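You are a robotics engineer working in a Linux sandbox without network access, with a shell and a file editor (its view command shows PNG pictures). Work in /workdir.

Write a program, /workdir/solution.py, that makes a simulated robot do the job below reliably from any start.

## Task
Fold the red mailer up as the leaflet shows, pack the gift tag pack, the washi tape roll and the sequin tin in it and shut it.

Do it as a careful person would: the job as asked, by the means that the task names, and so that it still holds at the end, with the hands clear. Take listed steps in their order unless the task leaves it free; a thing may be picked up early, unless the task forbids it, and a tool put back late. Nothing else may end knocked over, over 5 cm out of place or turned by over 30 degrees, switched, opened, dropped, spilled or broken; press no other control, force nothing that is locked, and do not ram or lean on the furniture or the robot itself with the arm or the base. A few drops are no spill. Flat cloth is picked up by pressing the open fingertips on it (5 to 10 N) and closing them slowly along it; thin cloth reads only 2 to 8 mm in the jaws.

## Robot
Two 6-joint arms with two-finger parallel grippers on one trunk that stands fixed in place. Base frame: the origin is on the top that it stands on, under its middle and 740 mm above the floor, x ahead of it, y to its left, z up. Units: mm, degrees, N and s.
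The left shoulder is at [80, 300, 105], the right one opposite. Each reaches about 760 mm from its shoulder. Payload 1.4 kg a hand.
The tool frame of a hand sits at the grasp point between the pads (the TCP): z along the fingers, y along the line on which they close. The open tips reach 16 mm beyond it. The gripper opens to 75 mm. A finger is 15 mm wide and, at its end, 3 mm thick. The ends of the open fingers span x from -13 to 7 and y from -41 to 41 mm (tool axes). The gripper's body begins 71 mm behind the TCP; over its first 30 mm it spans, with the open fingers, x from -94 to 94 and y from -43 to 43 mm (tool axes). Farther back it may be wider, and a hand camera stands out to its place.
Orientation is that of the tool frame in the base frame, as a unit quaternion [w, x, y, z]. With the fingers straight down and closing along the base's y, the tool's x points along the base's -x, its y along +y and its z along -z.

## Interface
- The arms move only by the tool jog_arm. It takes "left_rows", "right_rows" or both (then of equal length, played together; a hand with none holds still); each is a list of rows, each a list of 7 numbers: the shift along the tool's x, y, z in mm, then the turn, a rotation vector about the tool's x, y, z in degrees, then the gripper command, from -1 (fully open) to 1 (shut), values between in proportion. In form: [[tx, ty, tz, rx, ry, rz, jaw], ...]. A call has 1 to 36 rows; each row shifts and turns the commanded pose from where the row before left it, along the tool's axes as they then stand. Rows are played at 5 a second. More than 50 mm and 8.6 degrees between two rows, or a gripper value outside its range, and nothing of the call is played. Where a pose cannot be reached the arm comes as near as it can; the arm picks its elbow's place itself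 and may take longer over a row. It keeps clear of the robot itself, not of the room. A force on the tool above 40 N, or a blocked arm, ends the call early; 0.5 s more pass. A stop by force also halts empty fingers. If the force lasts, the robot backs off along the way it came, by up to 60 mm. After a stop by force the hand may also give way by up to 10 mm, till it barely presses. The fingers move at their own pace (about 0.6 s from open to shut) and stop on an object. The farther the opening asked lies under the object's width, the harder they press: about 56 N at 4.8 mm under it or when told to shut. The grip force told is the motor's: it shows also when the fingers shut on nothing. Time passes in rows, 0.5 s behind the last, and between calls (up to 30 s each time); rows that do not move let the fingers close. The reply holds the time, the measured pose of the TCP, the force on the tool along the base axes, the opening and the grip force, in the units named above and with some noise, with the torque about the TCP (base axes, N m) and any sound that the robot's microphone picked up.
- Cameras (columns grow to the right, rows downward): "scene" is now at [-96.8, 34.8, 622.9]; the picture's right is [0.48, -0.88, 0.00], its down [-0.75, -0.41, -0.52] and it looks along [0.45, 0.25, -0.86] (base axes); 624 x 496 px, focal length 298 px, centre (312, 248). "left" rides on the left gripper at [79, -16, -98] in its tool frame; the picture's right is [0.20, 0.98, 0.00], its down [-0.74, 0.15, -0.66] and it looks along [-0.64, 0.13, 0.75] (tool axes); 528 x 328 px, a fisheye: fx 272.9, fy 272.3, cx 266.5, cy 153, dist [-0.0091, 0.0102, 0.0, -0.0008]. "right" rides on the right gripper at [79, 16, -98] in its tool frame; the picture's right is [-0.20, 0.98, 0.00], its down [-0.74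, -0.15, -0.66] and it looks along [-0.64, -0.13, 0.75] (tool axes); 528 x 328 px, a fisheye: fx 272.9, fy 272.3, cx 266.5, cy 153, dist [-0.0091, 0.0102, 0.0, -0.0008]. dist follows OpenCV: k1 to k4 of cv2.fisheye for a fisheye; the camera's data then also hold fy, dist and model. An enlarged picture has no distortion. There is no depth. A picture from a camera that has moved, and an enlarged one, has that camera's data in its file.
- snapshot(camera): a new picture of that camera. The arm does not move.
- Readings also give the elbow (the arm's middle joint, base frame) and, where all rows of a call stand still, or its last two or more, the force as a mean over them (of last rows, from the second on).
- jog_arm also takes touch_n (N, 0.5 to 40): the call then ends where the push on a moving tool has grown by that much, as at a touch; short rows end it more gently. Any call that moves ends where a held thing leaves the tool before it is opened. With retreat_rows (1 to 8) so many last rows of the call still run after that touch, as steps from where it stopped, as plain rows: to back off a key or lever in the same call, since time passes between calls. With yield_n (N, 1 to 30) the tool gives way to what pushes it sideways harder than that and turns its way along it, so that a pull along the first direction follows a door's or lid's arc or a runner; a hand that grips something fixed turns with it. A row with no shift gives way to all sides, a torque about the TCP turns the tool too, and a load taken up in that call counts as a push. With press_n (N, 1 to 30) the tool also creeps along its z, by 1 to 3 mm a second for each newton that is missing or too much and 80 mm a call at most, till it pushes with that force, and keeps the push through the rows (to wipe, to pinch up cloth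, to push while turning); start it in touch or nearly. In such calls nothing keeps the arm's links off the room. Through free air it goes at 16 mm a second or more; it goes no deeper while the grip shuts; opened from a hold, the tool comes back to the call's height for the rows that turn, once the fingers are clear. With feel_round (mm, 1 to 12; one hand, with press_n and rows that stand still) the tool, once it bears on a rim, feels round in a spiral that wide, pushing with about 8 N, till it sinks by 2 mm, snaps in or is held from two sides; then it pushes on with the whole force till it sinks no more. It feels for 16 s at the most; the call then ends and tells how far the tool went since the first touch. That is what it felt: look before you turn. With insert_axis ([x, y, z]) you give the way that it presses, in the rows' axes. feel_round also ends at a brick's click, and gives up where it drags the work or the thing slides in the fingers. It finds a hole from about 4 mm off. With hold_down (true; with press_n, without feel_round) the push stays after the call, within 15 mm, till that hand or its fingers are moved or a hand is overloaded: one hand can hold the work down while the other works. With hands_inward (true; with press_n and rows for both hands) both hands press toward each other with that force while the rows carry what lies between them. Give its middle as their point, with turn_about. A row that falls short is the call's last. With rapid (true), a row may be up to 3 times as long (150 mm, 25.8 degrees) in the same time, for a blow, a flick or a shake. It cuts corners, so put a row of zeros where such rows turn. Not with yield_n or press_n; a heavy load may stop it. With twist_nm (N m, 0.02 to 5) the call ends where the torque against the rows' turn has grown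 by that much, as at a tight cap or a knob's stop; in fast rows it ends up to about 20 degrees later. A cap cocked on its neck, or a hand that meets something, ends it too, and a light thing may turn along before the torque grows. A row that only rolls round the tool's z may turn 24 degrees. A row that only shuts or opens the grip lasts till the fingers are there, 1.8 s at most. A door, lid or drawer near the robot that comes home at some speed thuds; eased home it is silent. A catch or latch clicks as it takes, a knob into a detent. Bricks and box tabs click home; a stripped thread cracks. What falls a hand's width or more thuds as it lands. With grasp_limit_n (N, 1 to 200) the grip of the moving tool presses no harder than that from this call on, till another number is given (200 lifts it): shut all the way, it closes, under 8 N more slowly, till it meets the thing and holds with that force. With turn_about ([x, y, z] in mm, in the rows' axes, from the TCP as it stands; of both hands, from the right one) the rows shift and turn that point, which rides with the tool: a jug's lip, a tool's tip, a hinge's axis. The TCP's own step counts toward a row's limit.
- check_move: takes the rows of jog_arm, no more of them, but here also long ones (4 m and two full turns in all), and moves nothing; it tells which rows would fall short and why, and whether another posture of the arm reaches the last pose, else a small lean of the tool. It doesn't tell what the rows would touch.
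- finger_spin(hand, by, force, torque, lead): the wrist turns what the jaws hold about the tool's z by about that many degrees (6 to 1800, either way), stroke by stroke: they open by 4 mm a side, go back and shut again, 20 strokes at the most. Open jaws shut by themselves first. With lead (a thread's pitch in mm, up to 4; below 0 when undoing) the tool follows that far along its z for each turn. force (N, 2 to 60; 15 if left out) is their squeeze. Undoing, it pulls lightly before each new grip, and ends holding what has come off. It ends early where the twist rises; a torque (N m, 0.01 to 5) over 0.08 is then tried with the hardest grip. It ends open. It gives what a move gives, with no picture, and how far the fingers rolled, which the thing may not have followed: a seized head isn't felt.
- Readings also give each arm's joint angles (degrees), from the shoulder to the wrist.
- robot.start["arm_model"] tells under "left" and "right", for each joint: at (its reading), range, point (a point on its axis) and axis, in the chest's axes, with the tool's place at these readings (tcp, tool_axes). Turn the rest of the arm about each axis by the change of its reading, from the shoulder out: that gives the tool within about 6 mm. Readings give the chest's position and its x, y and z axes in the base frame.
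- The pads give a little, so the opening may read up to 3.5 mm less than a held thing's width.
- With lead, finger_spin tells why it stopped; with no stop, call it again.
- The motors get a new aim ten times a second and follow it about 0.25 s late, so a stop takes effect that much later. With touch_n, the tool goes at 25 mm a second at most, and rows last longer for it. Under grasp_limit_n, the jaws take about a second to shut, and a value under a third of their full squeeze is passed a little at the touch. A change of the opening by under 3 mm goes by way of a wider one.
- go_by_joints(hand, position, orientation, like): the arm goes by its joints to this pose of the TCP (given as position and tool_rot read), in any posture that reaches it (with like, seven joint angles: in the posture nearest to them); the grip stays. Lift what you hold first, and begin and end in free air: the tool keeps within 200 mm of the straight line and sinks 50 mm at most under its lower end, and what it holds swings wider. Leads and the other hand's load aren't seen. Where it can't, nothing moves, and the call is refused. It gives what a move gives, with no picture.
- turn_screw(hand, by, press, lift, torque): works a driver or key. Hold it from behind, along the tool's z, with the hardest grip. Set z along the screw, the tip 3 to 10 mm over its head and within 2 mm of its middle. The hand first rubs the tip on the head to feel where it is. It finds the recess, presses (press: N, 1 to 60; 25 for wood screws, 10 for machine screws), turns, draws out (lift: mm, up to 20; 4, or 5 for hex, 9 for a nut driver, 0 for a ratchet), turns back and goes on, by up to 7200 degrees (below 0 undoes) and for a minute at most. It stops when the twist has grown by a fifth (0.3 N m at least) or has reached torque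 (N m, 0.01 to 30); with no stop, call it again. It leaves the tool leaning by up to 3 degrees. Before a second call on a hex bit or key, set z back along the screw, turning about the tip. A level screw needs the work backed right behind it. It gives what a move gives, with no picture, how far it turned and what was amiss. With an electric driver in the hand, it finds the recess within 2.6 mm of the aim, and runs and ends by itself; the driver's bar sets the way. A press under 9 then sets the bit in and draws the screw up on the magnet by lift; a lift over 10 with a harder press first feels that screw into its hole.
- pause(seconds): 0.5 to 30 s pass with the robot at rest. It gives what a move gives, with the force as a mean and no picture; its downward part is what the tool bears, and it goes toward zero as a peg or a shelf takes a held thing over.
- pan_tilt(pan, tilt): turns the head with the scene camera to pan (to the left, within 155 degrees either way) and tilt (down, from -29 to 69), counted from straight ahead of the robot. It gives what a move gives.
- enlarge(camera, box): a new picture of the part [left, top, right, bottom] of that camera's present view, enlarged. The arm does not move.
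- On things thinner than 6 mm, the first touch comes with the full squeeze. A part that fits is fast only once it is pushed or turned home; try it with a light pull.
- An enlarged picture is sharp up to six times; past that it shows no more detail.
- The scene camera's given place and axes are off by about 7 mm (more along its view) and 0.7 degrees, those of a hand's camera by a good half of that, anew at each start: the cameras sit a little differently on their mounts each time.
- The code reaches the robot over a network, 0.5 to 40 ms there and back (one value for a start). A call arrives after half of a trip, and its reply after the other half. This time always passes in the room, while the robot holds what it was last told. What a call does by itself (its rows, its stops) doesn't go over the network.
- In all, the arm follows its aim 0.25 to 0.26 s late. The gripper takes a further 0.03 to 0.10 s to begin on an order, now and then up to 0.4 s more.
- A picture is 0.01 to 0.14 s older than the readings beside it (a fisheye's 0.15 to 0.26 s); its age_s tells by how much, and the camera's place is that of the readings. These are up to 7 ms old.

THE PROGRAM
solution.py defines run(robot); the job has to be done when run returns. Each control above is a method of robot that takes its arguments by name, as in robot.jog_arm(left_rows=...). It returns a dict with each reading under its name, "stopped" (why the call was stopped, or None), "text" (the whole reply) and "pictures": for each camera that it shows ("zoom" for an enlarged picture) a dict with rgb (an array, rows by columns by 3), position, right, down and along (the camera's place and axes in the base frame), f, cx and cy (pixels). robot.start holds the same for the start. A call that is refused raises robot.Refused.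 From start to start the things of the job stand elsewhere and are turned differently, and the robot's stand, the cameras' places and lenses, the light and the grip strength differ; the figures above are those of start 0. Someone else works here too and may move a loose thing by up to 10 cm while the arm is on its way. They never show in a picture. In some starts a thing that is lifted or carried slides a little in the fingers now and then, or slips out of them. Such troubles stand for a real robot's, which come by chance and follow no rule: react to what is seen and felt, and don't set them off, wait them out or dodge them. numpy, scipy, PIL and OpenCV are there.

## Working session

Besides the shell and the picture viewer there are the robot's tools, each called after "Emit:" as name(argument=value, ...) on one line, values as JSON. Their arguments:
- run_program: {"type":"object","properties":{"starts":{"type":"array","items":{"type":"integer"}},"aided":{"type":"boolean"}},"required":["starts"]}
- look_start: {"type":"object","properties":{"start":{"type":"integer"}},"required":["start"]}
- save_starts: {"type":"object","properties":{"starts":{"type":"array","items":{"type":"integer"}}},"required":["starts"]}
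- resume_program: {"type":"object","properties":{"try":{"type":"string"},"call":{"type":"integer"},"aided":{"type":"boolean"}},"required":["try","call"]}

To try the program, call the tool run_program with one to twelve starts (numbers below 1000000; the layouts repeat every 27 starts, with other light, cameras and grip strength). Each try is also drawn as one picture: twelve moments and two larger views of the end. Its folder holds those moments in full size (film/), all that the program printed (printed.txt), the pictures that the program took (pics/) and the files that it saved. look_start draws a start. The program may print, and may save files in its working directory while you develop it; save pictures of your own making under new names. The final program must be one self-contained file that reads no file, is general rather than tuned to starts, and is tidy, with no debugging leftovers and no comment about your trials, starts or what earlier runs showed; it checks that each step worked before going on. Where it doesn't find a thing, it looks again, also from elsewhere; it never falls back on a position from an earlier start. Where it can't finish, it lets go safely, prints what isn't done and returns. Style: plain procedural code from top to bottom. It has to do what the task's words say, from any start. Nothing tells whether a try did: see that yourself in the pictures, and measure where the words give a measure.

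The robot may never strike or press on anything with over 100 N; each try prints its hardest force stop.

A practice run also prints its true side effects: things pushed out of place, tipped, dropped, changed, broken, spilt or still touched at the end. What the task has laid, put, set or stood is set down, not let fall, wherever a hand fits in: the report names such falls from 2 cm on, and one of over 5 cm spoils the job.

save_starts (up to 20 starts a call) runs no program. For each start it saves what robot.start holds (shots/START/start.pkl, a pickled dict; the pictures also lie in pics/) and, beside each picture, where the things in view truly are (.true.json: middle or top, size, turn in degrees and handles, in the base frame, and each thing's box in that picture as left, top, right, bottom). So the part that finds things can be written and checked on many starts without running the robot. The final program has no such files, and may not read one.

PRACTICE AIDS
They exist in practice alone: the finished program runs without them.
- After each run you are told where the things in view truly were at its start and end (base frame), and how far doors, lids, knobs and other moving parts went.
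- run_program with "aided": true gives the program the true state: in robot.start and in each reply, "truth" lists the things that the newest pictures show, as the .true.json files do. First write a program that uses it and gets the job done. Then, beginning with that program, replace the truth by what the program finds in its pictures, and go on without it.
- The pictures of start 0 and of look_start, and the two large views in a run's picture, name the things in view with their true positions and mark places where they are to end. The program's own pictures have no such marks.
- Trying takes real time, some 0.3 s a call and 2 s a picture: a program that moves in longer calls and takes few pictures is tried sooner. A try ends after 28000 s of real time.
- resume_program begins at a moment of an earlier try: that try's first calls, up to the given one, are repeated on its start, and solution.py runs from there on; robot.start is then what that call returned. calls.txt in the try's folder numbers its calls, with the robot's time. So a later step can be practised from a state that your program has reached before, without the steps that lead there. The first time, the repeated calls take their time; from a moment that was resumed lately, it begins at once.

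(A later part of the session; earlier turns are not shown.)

View /workdir/my/m0.png

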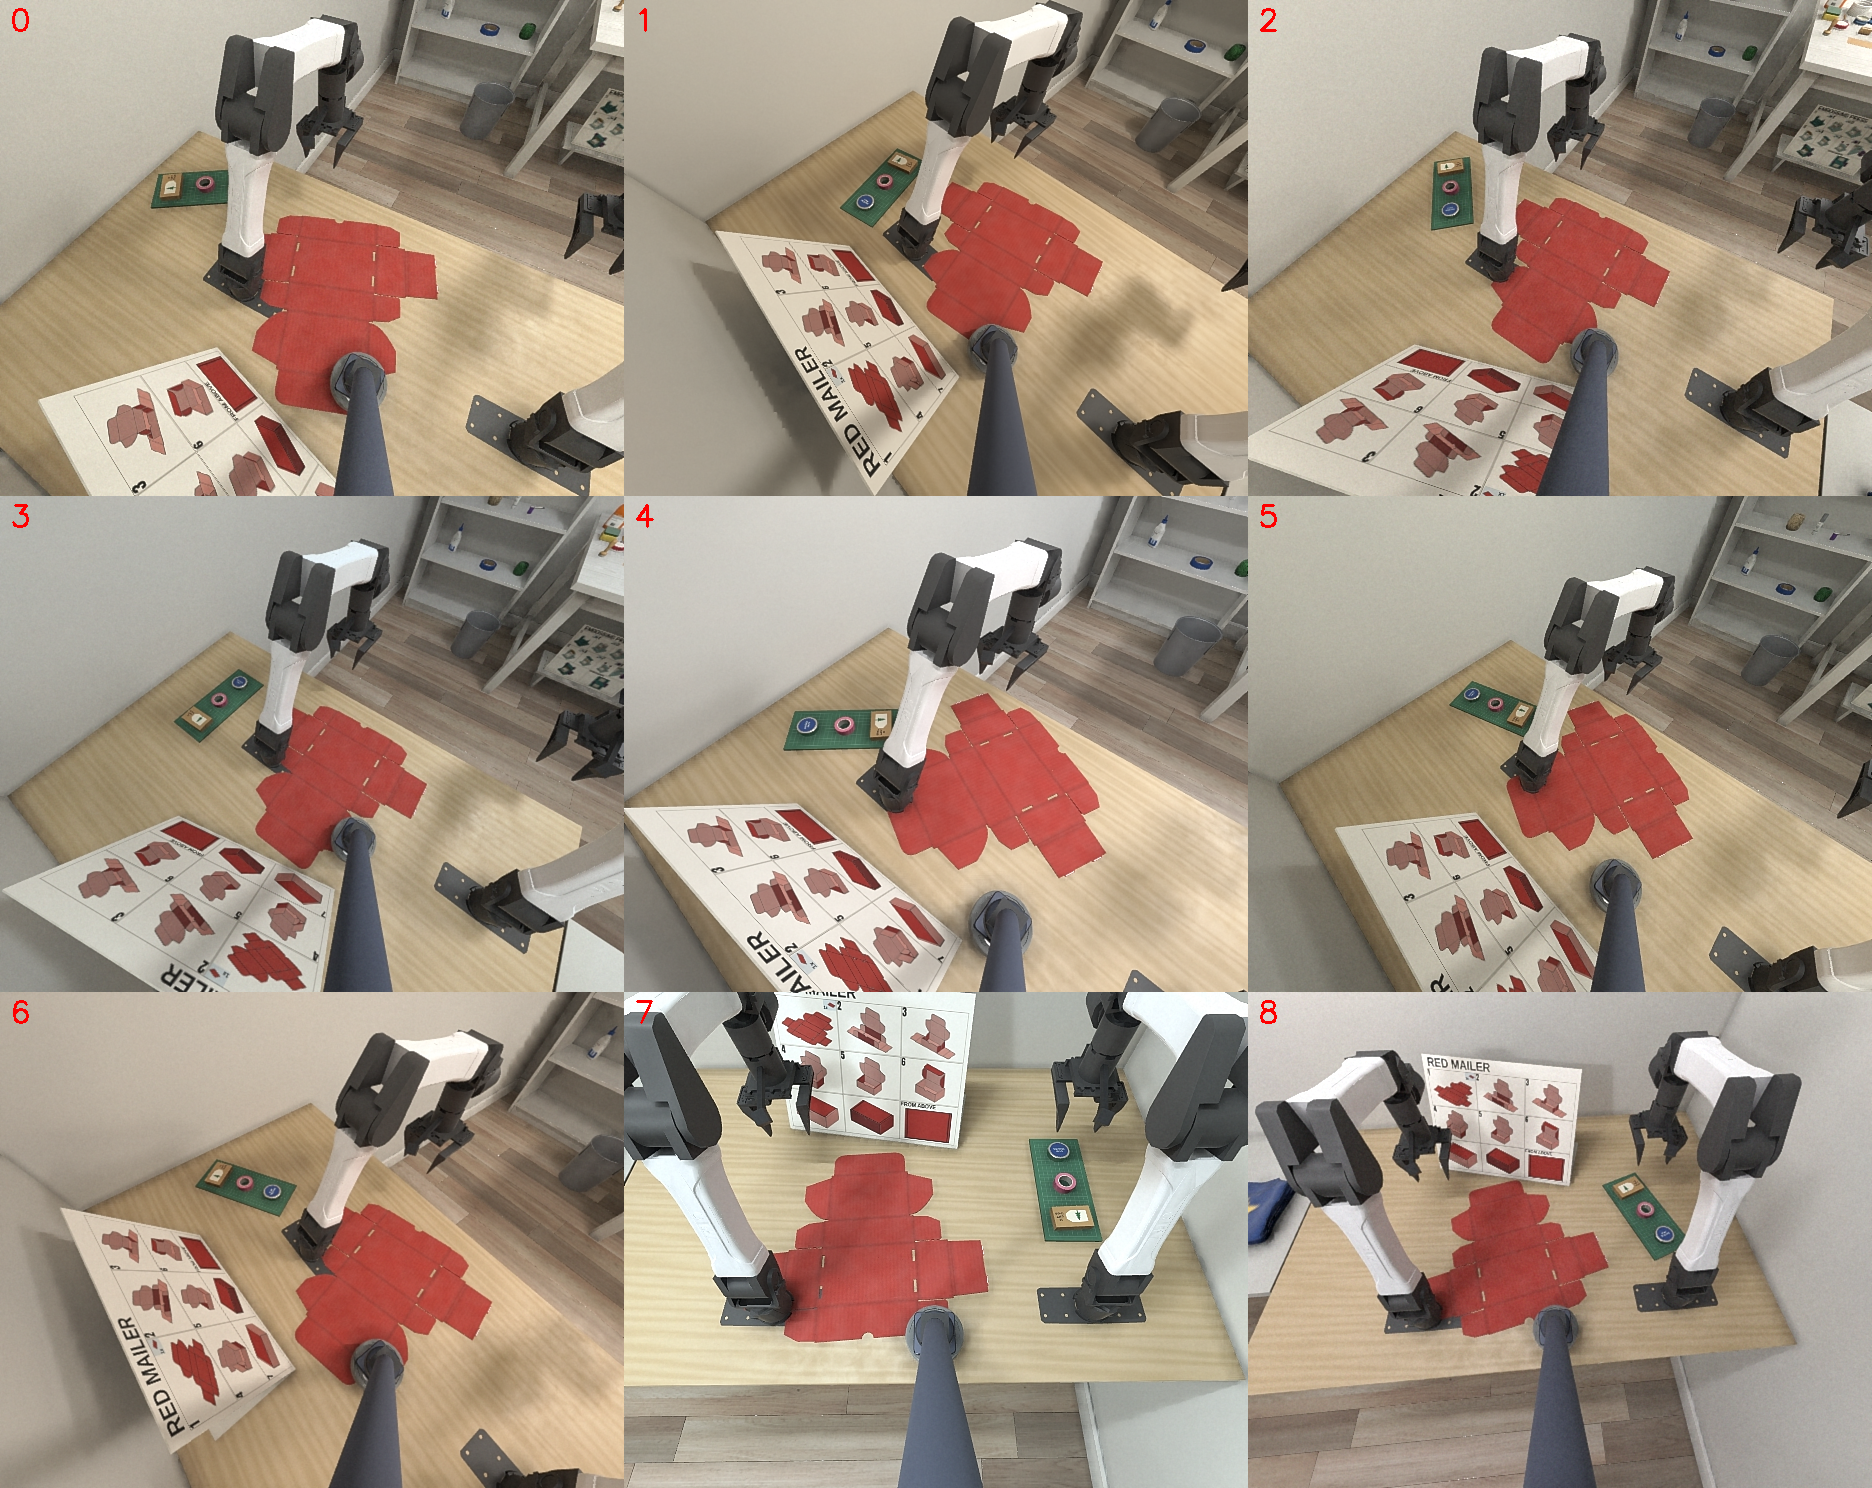

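View /workdir/my/m1.png

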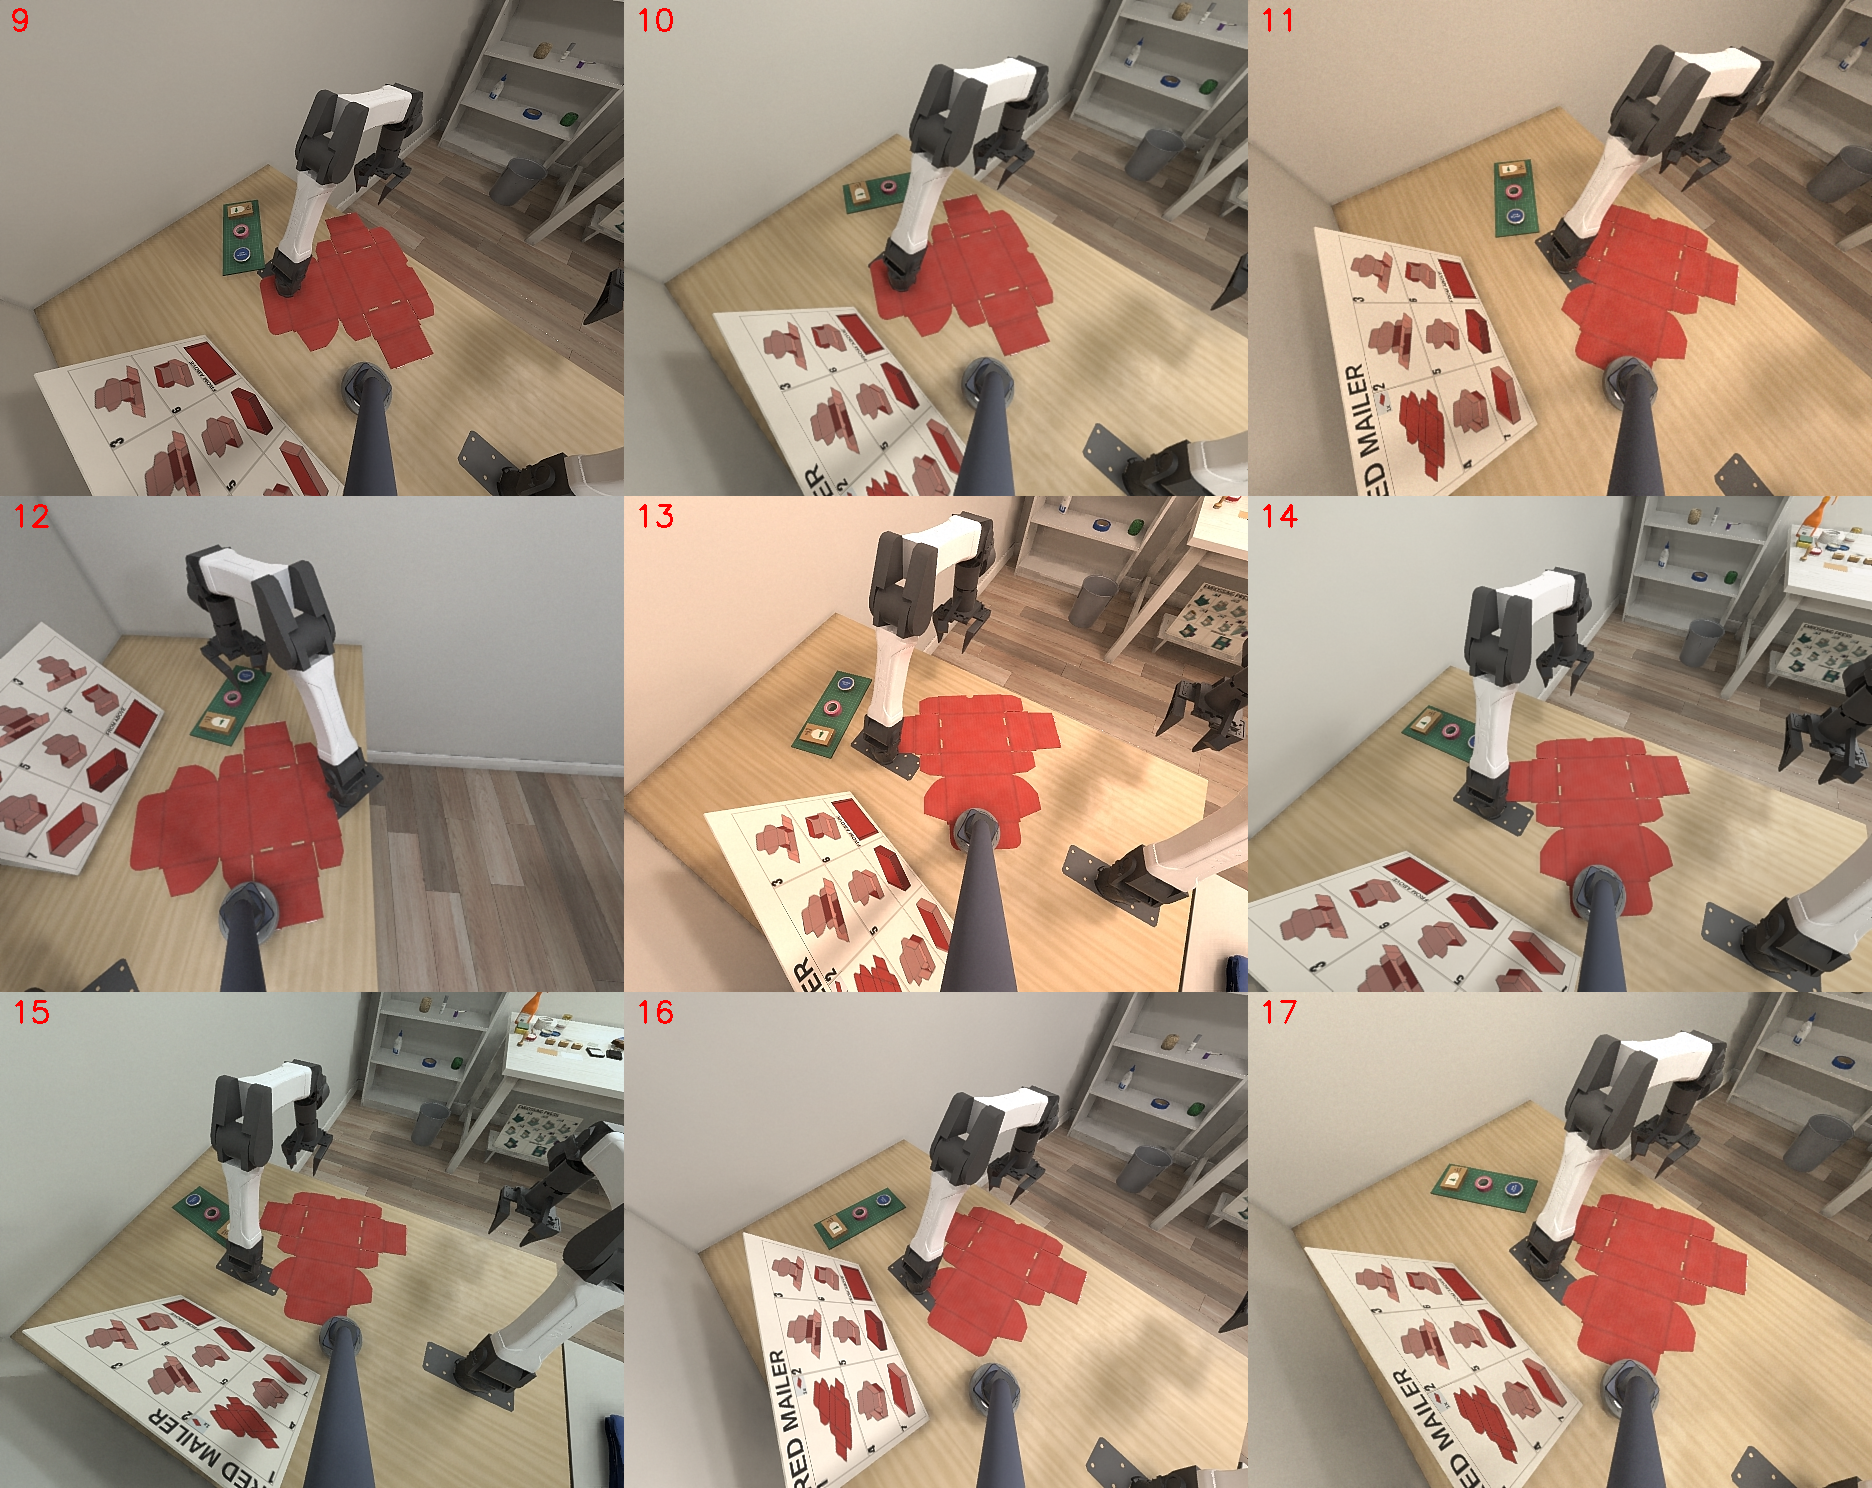

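View /workdir/my/m2.png

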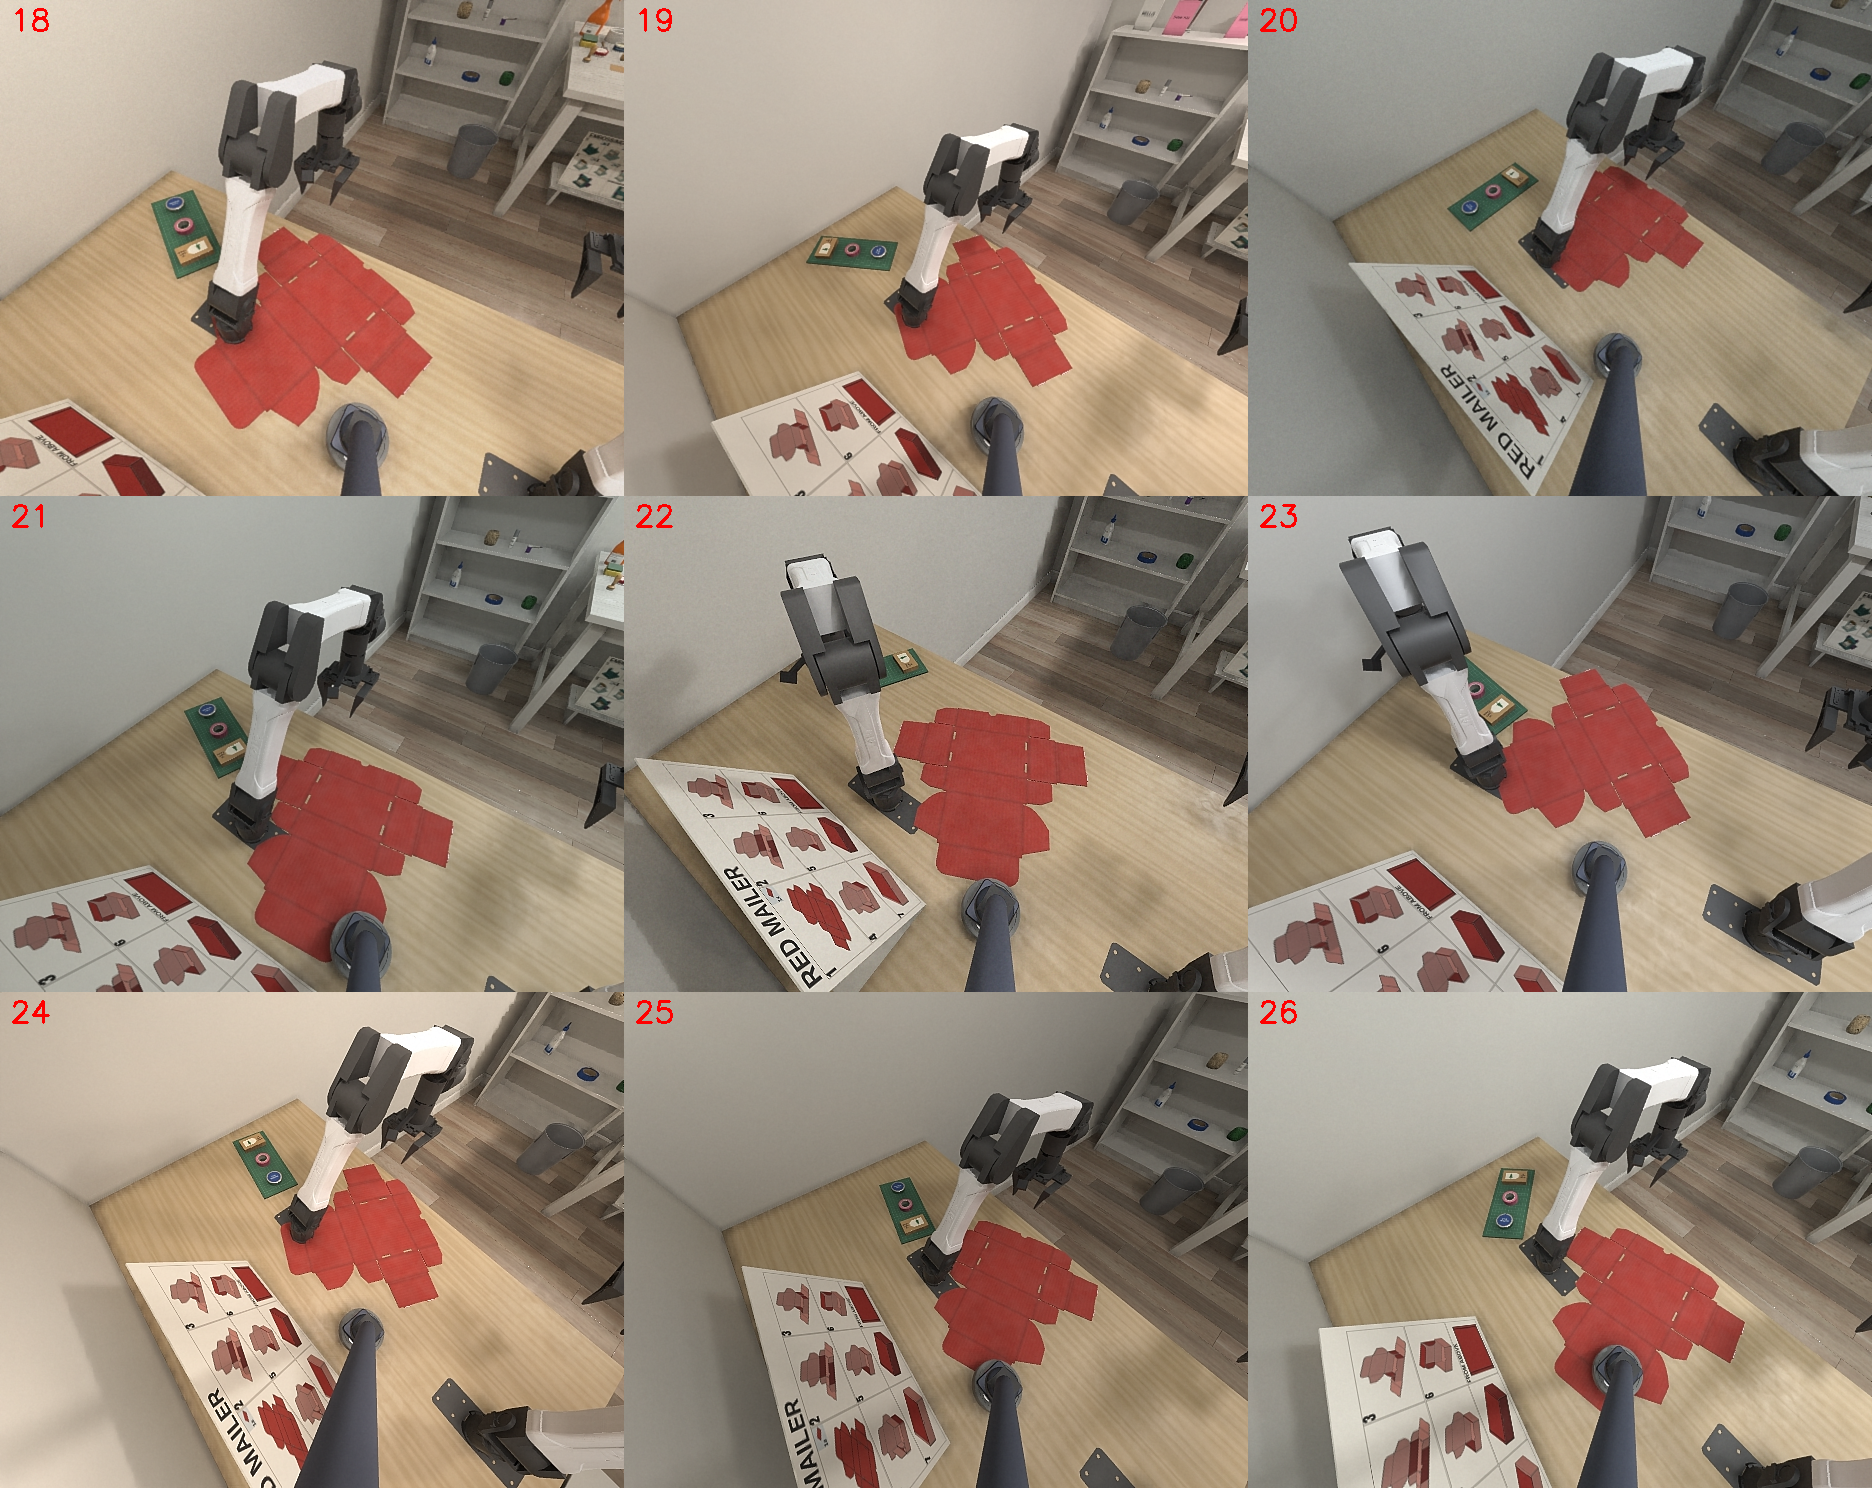

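```bash
cd /workdir; python3 -c "
import json
for s in [7,8,12,22]:
    print(s)
    for t in json.load(open(f'shots/{s}/pics/000_scene.true.json'))['things']:
        if s==7 or 'leaf' in t['name']: print('  ',{k:v for k,v in t.items() if k!='box'})
"
```

```text
7
   {'name': 'red mailer', 'centre': [127.0, 131.0, 2.0], 'size': [196.0, 123.0, 3.0], 'yaw': -86.0, 'tilt': 0, 'foot_top_z': [0.0, 3.0]}
   {'name': 'gift tag pack', 'centre': [245.0, -294.0, 14.0], 'size': [80.0, 50.0, 16.0], 'yaw': 92.0, 'tilt': 0, 'foot_top_z': [6.0, 22.0]}
   {'name': 'red mailer inside', 'top': [131.0, 131.0, 3.0], 'size': [152.0, 96.0], 'yaw': -86.0}
   {'name': 'washi tape roll', 'centre': [335.0, -295.0, 14.0], 'size': [46.0, 45.0, 16.0], 'yaw': 89.0, 'tilt': 0, 'foot_top_z': [6.0, 22.0]}
   {'name': 'sequin tin', 'centre': [425.0, -296.0, 14.0], 'size': [50.0, 50.0, 16.0], 'yaw': 89.0, 'tilt': 0, 'foot_top_z': [6.0, 22.0]}
   {'name': 'small kit board', 'centre': [335.0, -295.0, 3.0], 'size': [120.0, 280.0, 6.0], 'yaw': 89.0, 'tilt': 0, 'foot_top_z': [0.0, 6.0]}
   {'name': 'red mailer left lid wing', 'centre': [306.0, 255.0, 2.0], 'handles': [[317.0, 280.0, 2.0]], 'moves': 'turns', 'axis': [1.0, 0.07, 0.0], 'pivot': [305.0, 231.0, 2.0], 'now': 0.0, 'shut_open': [90.0, 0.0]}
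   {'name': 'red mailer tuck flap', 'centre': [401.0, 150.0, 2.0], 'handles': [[422.0, 152.0, 2.0]], 'moves': 'turns', 'axis': [0.07, -1.0, 0.0], 'pivot': [372.0, 148.0, 2.0], 'now': -0.0, 'shut_open': [90.0, 0.0]}
   {'name': 'red mailer lid', 'centre': [313.0, 144.0, 2.0], 'moves': 'turns', 'axis': [0.07, -1.0, 0.0], 'pivot': [253.0, 140.0, 2.0], 'now': -0.0, 'shut_open': [90.0, 0.0]}
   {'name': 'red mailer left back ear', 'centre': [211.0, 260.0, 2.0], 'handles': [[205.0, 281.0, 2.0]], 'moves': 'turns', 'axis': [1.0, 0.07, 0.0], 'pivot': [215.0, 232.0, 2.0], 'now': 0.0, 'shut_open': [90.0, 0.0]}
   {'name': 'mailer leaflet', 'centre': [573.0, 134.0, 133.0], 'size': [420.0, 193.0, 265.0], 'yaw': -99.0, 'tilt': 0, 'foot_top_z': [0.0, 265.0]}
   {'name': 'red mailer back wall', 'centre': [221.0, 138.0, 2.0], 'moves': 'turns', 'axis': [0.07, -1.0, 0.0], 'pivot': [188.0, 135.0, 2.0], 'now': -0.0, 'shut_open': [90.0, 0.0]}
   {'name': 'red mailer right lid wing', 'centre': [321.0, 33.0, 2.0], 'handles': [[335.0, 10.0, 2.0]], 'moves': 'turns', 'axis': [-1.0, -0.07, 0.0], 'pivot': [317.0, 57.0, 2.0], 'now': 0.0, 'shut_open': [90.0, 0.0]}
   {'name': 'red mailer left outer wall', 'centre': [118.0, 262.0, 2.0], 'moves': 'turns', 'axis': [1.0, 0.07, 0.0], 'pivot': [120.0, 229.0, 2.0], 'now': 0.0, 'shut_open': [90.0, 0.0]}
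   {'name': 'red mailer left wall top', 'centre': [115.0, 298.0, 2.0], 'moves': 'turns', 'axis': [1.0, 0.07, 0.0], 'pivot': [115.0, 294.0, 2.0], 'now': 0.0, 'shut_open': [90.0, 0.0]}
   {'name': 'red mailer left inner wall', 'centre': [113.0, 333.0, 2.0], 'handles': [[111.0, 357.0, 2.0]], 'moves': 'turns', 'axis': [1.0, 0.07, 0.0], 'pivot': [115.0, 301.0, 2.0], 'now': 0.0, 'shut_open': [90.0, 0.0]}
8
   {'name': 'mailer leaflet', 'centre': [568.0, 105.0, 133.0], 'size': [420.0, 193.0, 265.0], 'yaw': -105.0, 'tilt': 0, 'foot_top_z': [0.0, 265.0]}
12
   {'name': 'mailer leaflet', 'centre': [490.0, 124.0, 133.0], 'size': [420.0, 193.0, 265.0], 'yaw': -48.0, 'tilt': 0, 'foot_top_z': [0.0, 265.0]}
22
   {'name': 'mailer leaflet', 'centre': [-141.0, 314.0, 133.0], 'size': [420.0, 193.0, 265.0], 'yaw': 86.0, 'tilt': 0, 'foot_top_z': [0.0, 265.0]}
```

```bash
cd /workdir; cat > solution.py <<'E'
import numpy as np, pickle
def run(robot):
    r=robot.jog_arm(left_rows=[[0,20,-20,0,0,0,-1]]*8, right_rows=[[0,-10,-20,0,0,0,-1]]*8)
    print(r['text'])
    print(r.keys())
    r=robot.pan_tilt(pan=8,tilt=38)
    print(r['text'])
    r=robot.snapshot(camera='scene')
    p=r['pictures']['scene']
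    c=np.array([568,105,133.])-p['position']
    u=p['cx']+p['f']*(c@p['right'])/(c@p['along']); v=p['cy']+p['f']*(c@p['down'])/(c@p['along'])
    print(u,v)
    u=int(u);v=int(v)
    for b in [[u-95,v-75,u+95,v+75],[u-95,v-75,u+5,v+5],[u-5,v-75,u+95,v+5],[u-95,v-15,u+5,v+65],[u-5,v-15,u+95,v+65]]:
        r=robot.enlarge(camera='scene',box=b)
        z=r['pictures']['zoom']
        print(r['text'],{k:(v if k!='rgb' else v.shape) for k,v in z.items()})
    for t in r.get('truth',[]): print(t)
E
```

```text
(no output)
```

Emit:
run_program(starts=[8], aided=true)

```text
start 8: the program ran to its end; ended at 2 s after 8 calls; force stops 0; side effects: none; picture: runs/004_start8/film.png
truly, at the start (base frame, mm): red mailer middle [148.0, 90.0, 2.0], turned -77.0 degrees; gift tag pack middle [390.0, -248.0, 14.0], turned -66.0 degrees; red mailer inside top [152.0, 91.0, 3.0], turned -77.0 degrees; washi tape roll middle [306.0, -280.0, 14.0], turned -69.0 degrees; sequin tin middle [222.0, -312.0, 14.0], turned -69.0 degrees; small kit board middle [306.0, -280.0, 3.0], turned -69.0 degrees; red mailer left lid wing middle [306.0, 240.0, 2.0], turned to 0.0 degrees (shut 90.0, open 0.0); red mailer tuck flap middle [417.0, 152.0, 2.0], turned to -0.0 degrees (shut 90.0, open 0.0); red mailer lid middle [330.0, 132.0, 2.0], turned to -0.0 degrees (shut 90.0, open 0.0); red mailer left back ear middle [211.0, 230.0, 2.0], turned to 0.0 degrees (shut 90.0, open 0.0); mailer leaflet middle [568.0, 105.0, 133.0], turned -105.0 degrees; red mailer back wall middle [240.0, 111.0, 2.0], turned to -0.0 degrees (shut 90.0, open 0.0); red mailer right lid wing middle [356.0, 24.0, 2.0], turned to 0.0 degrees (shut 90.0, open 0.0); red mailer right inner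 wall middle [194.0, -107.0, 2.0], turned to 0.0 degrees (shut 90.0, open 0.0); red mailer left outer wall middle [119.0, 218.0, 2.0], turned to 0.0 degrees (shut 90.0, open 0.0); red mailer left wall top middle [111.0, 253.0, 2.0], turned to 0.0 degrees (shut 90.0, open 0.0)
truly, at the end (base frame, mm): red mailer middle [148.0, 90.0, 2.0], turned -77.0 degrees; gift tag pack middle [390.0, -248.0, 14.0], turned -66.0 degrees; red mailer inside top [152.0, 91.0, 3.0], turned -77.0 degrees; washi tape roll middle [306.0, -280.0, 14.0], turned -69.0 degrees; sequin tin middle [222.0, -312.0, 14.0], turned -69.0 degrees; small kit board middle [306.0, -280.0, 3.0], turned -69.0 degrees; red mailer left lid wing middle [306.0, 240.0, 2.0], turned to 0.0 degrees (shut 90.0, open 0.0); red mailer tuck flap middle [417.0, 152.0, 2.0], turned to -0.0 degrees (shut 90.0, open 0.0); red mailer left back ear middle [211.0, 230.0, 2.0], turned to 0.0 degrees (shut 90.0, open 0.0); red mailer lid middle [330.0, 132.0, 2.0], turned to -0.0 degrees (shut 90.0, open 0.0); mailer leaflet middle [568.0, 105.0, 133.0], turned -105.0 degrees; red mailer back wall middle [240.0, 111.0, 2.0], turned to -0.0 degrees (shut 90.0, open 0.0); red mailer right inner wall middle [194.0, -107.0, 2.0], turned to 0.0 degrees (shut 90.0, open 0.0); red mailer left wall top middle [111.0, 253.0, 2.0], turned to 0.0 degrees (shut 90.0, open 0.0); red mailer left inner wall middle [103.0, 287.0, 2.0], turned to 0.0 degrees (shut 90.0, open 0.0); red mailer left outer wall middle [119.0, 218.0, 2.0], turned to 0.0 degrees (shut 90.0, open 0.0)
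truly, parts that move: red mailer left lid wing turns from 90 (shut) to 0 (open) degrees: 0 at the start, 0 to 0 on the way, 0 at the end; red mailer tuck flap turns from 90 (shut) to 0 (open) degrees: -0 at the start, -0 to -0 on the way, -0 at the end; red mailer lid turns from 90 (shut) to 0 (open) degrees: -0 at the start, -0 to -0 on the way, -0 at the end; red mailer left back ear turns from 90 (shut) to 0 (open) degrees: 0 at the start, 0 to 0 on the way, 0 at the end; red mailer back wall turns from 90 (shut) to 0 (open) degrees: -0 at the start, -0 to -0 on the way, -0 at the end; red mailer right lid wing turns from 90 (shut) to 0 (open) degrees: 0 at the start, 0 to 0 on the way, 0 at the end; red mailer right inner wall turns from 90 (shut) to 0 (open) degrees: 0 at the start, 0 to 0 on the way, 0 at the end; red mailer left outer wall turns from 90 (shut) to 0 (open) degrees: 0 at the start, 0 to 0 on the way, 0 at the end
: -66.0, 'tilt': 0, 'foot_top_z': [6.0, 22.0]}
{'name': 'red mailer inside', 'top': [152.0, 91.0, 3.0], 'size': [152.0, 96.0], 'yaw': -77.0}
{'name': 'washi tape roll', 'centre': [306.0, -280.0, 14.0], 'size': [46.0, 45.0, 16.0], 'yaw': -69.0, 'tilt': 0, 'foot_top_z': [6.0, 22.0]}
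{'name': 'sequin tin', 'centre': [222.0, -312.0, 14.0], 'size': [50.0, 50.0, 16.0], 'yaw': -69.0, 'tilt': 0, 'foot_top_z': [6.0, 22.0]}
{'name': 'small kit board', 'centre': [306.0, -280.0, 3.0], 'size': [120.0, 280.0, 6.0], 'yaw': -69.0, 'tilt': 0, 'foot_top_z': [0.0, 6.0]}
{'name': 'red mailer left lid wing', 'centre': [306.0, 240.0, 2.0], 'handles': [[313.0, 267.0, 2.0]], 'moves': 'turns', 'axis': [0.97, 0.22, 0.0], 'pivot': [309.0, 216.0, 2.0], 'now': 0.0, 'shut_open': [90.0, 0.0]}
{'name': 'red mailer tuck flap', 'centre': [417.0, 152.0, 2.0], 'handles': [[437.0, 157.0, 2.0]], 'moves': 'turns', 'axis': [0.22, -0.97, 0.0], 'pivot': [388.0, 145.0, 2.0], 'now': -0.0, 'shut_open': [90.0, 0.0]}
{'name': 'red mailer left back ear', 'centre': [211.0, 230.0, 2.0], 'handles': [[203.0, 251.0, 2.0]], 'moves': 'turns', 'axis': [0.97, 0.22, 0.0], 'pivot': [220.0, 204.0, 2.0], 'now': 0.0, 'shut_open': [90.0, 0.0]}
{'name': 'red mailer lid', 'centre': [330.0, 132.0, 2.0], 'moves': 'turns', 'axis': [0.22, -0.97, 0.0], 'pivot': [272.0, 118.0, 2.0], 'now': -0.0, 'shut_open': [90.0, 0.0]}
{'name': 'mailer leaflet', 'centre': [568.0, 105.0, 133.0], 'size': [420.0, 193.0, 265.0], 'yaw': -105.0, 'tilt': 0, 'foot_top_z': [0.0, 265.0]}
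{'name': 'red mailer back wall', 'centre': [240.0, 111.0, 2.0], 'moves': 'turns', 'axis': [0.22, -0.97, 0.0], 'pivot': [208.0, 104.0, 2.0], 'now': -0.0, 'shut_open': [90.0, 0.0]}
{'name': 'red mailer right inner wall', 'centre': [194.0, -107.0, 2.0], 'handles': [[199.0, -131.0, 2.0]], 'moves': 'turns', 'axis': [-0.97, -0.22, 0.0], 'pivot': [187.0, -76.0, 2.0], 'now': 0.0, 'shut_open': [90.0, 0.0]}
{'name': 'red mailer left wall top', 'centre': [111.0, 253.0, 2.0], 'moves': 'turns', 'axis': [0.97, 0.22, 0.0], 'pivot': [112.0, 249.0, 2.0], 'now': 0.0, 'shut_open': [90.0, 0.0]}
{'name': 'red mailer left inner wall', 'centre': [103.0, 287.0, 2.0], 'handles': [[98.0, 311.0, 2.0]], 'moves': 'turns', 'axis': [0.97, 0.22, 0.0], 'pivot': [110.0, 256.0, 2.0], 'now': 0.0, 'shut_open': [90.0, 0.0]}
{'name': 'red mailer left outer wall', 'centre': [119.0, 218.0, 2.0], 'moves': 'turns', 'axis': [0.97, 0.22, 0.0], 'pivot': [126.0, 186.0, 2.0], 'now': 0.0, 'shut_open': [90.0, 0.0]}
```

```bash
cd /workdir; ls runs/004_start8 runs/004_start8/*/; cat runs/004_start8/calls.txt; head -c 3500 runs/004_start8/printed.txt
```

```text
runs/004_start8:
calls.txt
film
film.png
pics
printed.txt
solution.py

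runs/004_start8/film/:
00_0s.png
01_0s.png
02_0s.png
03_2s.png
04_2s.png
05_2s.png
06_2s.png
07_2s.png
08_2s.png
09_2s.png
10_2s.png
11_2s.png

runs/004_start8/pics/:
000_left.json
000_left.png
000_right.json
000_right.png
000_scene.json
000_scene.png
003_scene.json
003_scene.png
004_zoom.json
004_zoom.png
005_zoom.json
005_zoom.png
006_zoom.json
006_zoom.png
007_zoom.json
007_zoom.png
008_zoom.json
008_zoom.png
1 0.9 s jog_arm
2 2.2 s pan_tilt
3 2.3 s snapshot
4 2.3 s enlarge
5 2.4 s enlarge
6 2.4 s enlarge
7 2.4 s enlarge
8 2.5 s enlarge
clock: 0.9
left_position: [395.4, 334.5, 149.0]
left_tool_rot: [-0.003, -0.004, 1.0, -0.004]
left_ft_force: [-3.4, -0.7, -1.4]
left_wrist_torque: [-0.04, -0.05, 0.01]
left_width: 74.9
left_finger_force: 0.0
left_joint angles: [-5.4, 25.7, 0.0, 67.5, 87.2, 89.6, -5.0]
left_elbow: [193.9, 313.0, 343.0]
right_position: [397.0, -307.0, 145.3]
right_tool_rot: [-0.012, 0.004, 1.0, 0.003]
right_ft_force: [-2.9, 0.6, -1.4]
right_wrist_torque: [0.0, 0.01, -0.02]
right_width: 74.9
right_finger_force: 0.1
right_joint angles: [-1.2, 26.6, 0.0, 67.2, 87.5, 89.7, -0.8]
right_elbow: [198.0, -302.9, 340.9]
right hand out of reach, approached as far as the arm can: row 2 (row 2: joint 4 at its end (1 is at the shoulder); short by 18.0 mm and 0.0 degrees)
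left joints allow a turn about the tool's z of: [0.0, 0.0]
right joints allow a turn about the tool's z of: [120.0, -120.0]
chest position: [0.0, 0.1, 105.0]
chest axes: [[1.0, 0.0, 0.0], [0.0, 1.0, 0.0], [0.0, 0.0, 1.0]]
head pan, tilt: [-4.9, 62.2]
dict_keys(['stopped', 'text', 'clock', 'left_position', 'left_tool_rot', 'left_ft_force', 'left_wrist_torque', 'left_width', 'left_finger_force', 'left_joint angles', 'left_elbow', 'right_position', 'right_tool_rot', 'right_ft_force', 'right_wrist_torque', 'right_width', 'right_finger_force', 'right_joint angles', 'right_elbow', 'right hand out of reach, approached as far as the arm can', "left joints allow a turn about the tool's z of", "right joints allow a turn about the tool's z of", 'chest position', 'chest axes', 'head pan, tilt', 'truth', 'pictures'])
clock: 2.2
left_position: [395.9, 334.6, 149.4]
left_tool_rot: [-0.002, -0.004, 1.0, -0.004]
left_ft_force: [-1.7, -0.7, -1.3]
left_wrist_torque: [0.0, -0.03, -0.01]
left_width: 74.9
left_finger_force: 0.1
left_joint angles: [-5.5, 25.7, 0.0, 67.4, 87.1, 89.6, -5.0]
left_elbow: [193.9, 313.0, 343.0]
right_position: [397.2, -307.0, 145.3]
right_tool_rot: [-0.012, 0.004, 1.0, 0.003]
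right_ft_force: [-3.4, 0.0, -0.9]
right_wrist_torque: [0.0, -0.03, 0.01]
right_width: 74.9
right_finger_force: 0.1
right_joint angles: [-1.2, 26.6, 0.0, 67.2, 87.5, 89.7, -0.8]
right_elbow: [198.0, -302.9, 340.9]
chest position: [0.0, 0.1, 105.0]
chest axes: [[1.0, 0.0, 0.0], [0.0, 1.0, 0.0], [0.0, 0.0, 1.0]]
head pan, tilt: [8.1, 38.0]
311.45021782438783 252.2339936736785
3.28 times; it has an f, cx and cy of its own {'position': array([-68.2,  13. , 653.2]), 'right': array([ 0.1404, -0.9901,  0.    ]), 'down': array([-0.6101, -0.0865, -0.7876]), 'along': array([ 0.7798,  0.1106, -0.6162]), 'f': 845.0, 'cx': 315.3, 'cy': 234.9, 'age_s': 0.034, 'rgb': (496, 624, 3)}
6.20 times; it has an f, cx and cy of its own {'position': array([-68.2,  13. , 653.2]), 'right': array([ 0.1404, -0.9901,  0.    ]), 'down': array([-0.6101, -0.0865, -0.7876]), 'along': array([ 0.7798,  0.1106, -0.6162]), 'f': 1595.3, 'cx': 597.2, 'cy': 440.2, 'age_s': 0.041, 'rgb': (496, 624, 3)}
6.20 times; it has an f, cx and cy of its own {'position': array([-68.2,  13. , 653.2]), 'right': array([ 0.1404, -0.9901,  0.    ]), 'down': array([-0.6101, -0.0865, -0.7876]), 'along': array([ 0.7798,  0.1106, -0.6162]), 'f': 1595.3, 'cx': 39.2, 'cy': 440.2, 'age_s': 0.048, 'rgb': (496, 624, 3)}
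6.20 times; it has an f, cx and cy of its own {'position': array([-68.2,  13. , 653.2]), 'right': array([ 0.1404, -0.9901,  0.    ]), 'down': array([-0.6101, -0.0865, -0.7876]), 'along': array([ 0.7798,  0.1106, -0.6162]), 'f': 1595.3, 'cx': 597.2, 'cy': 68.2, 'age_s': 0.054, '
```

```bash
cd /workdir; python3 -c "
from PIL import Image;import numpy as np
a=[np.array(Image.open(f'runs/004_start8/pics/00{i}_zoom.png').convert('RGB')) for i in (5,6,7,8)]
Image.fromarray(np.vstack([np.hstack(a[:2]),np.hstack(a[2:])])).save('my/leaf.png')"
```

```text
(no output)
```

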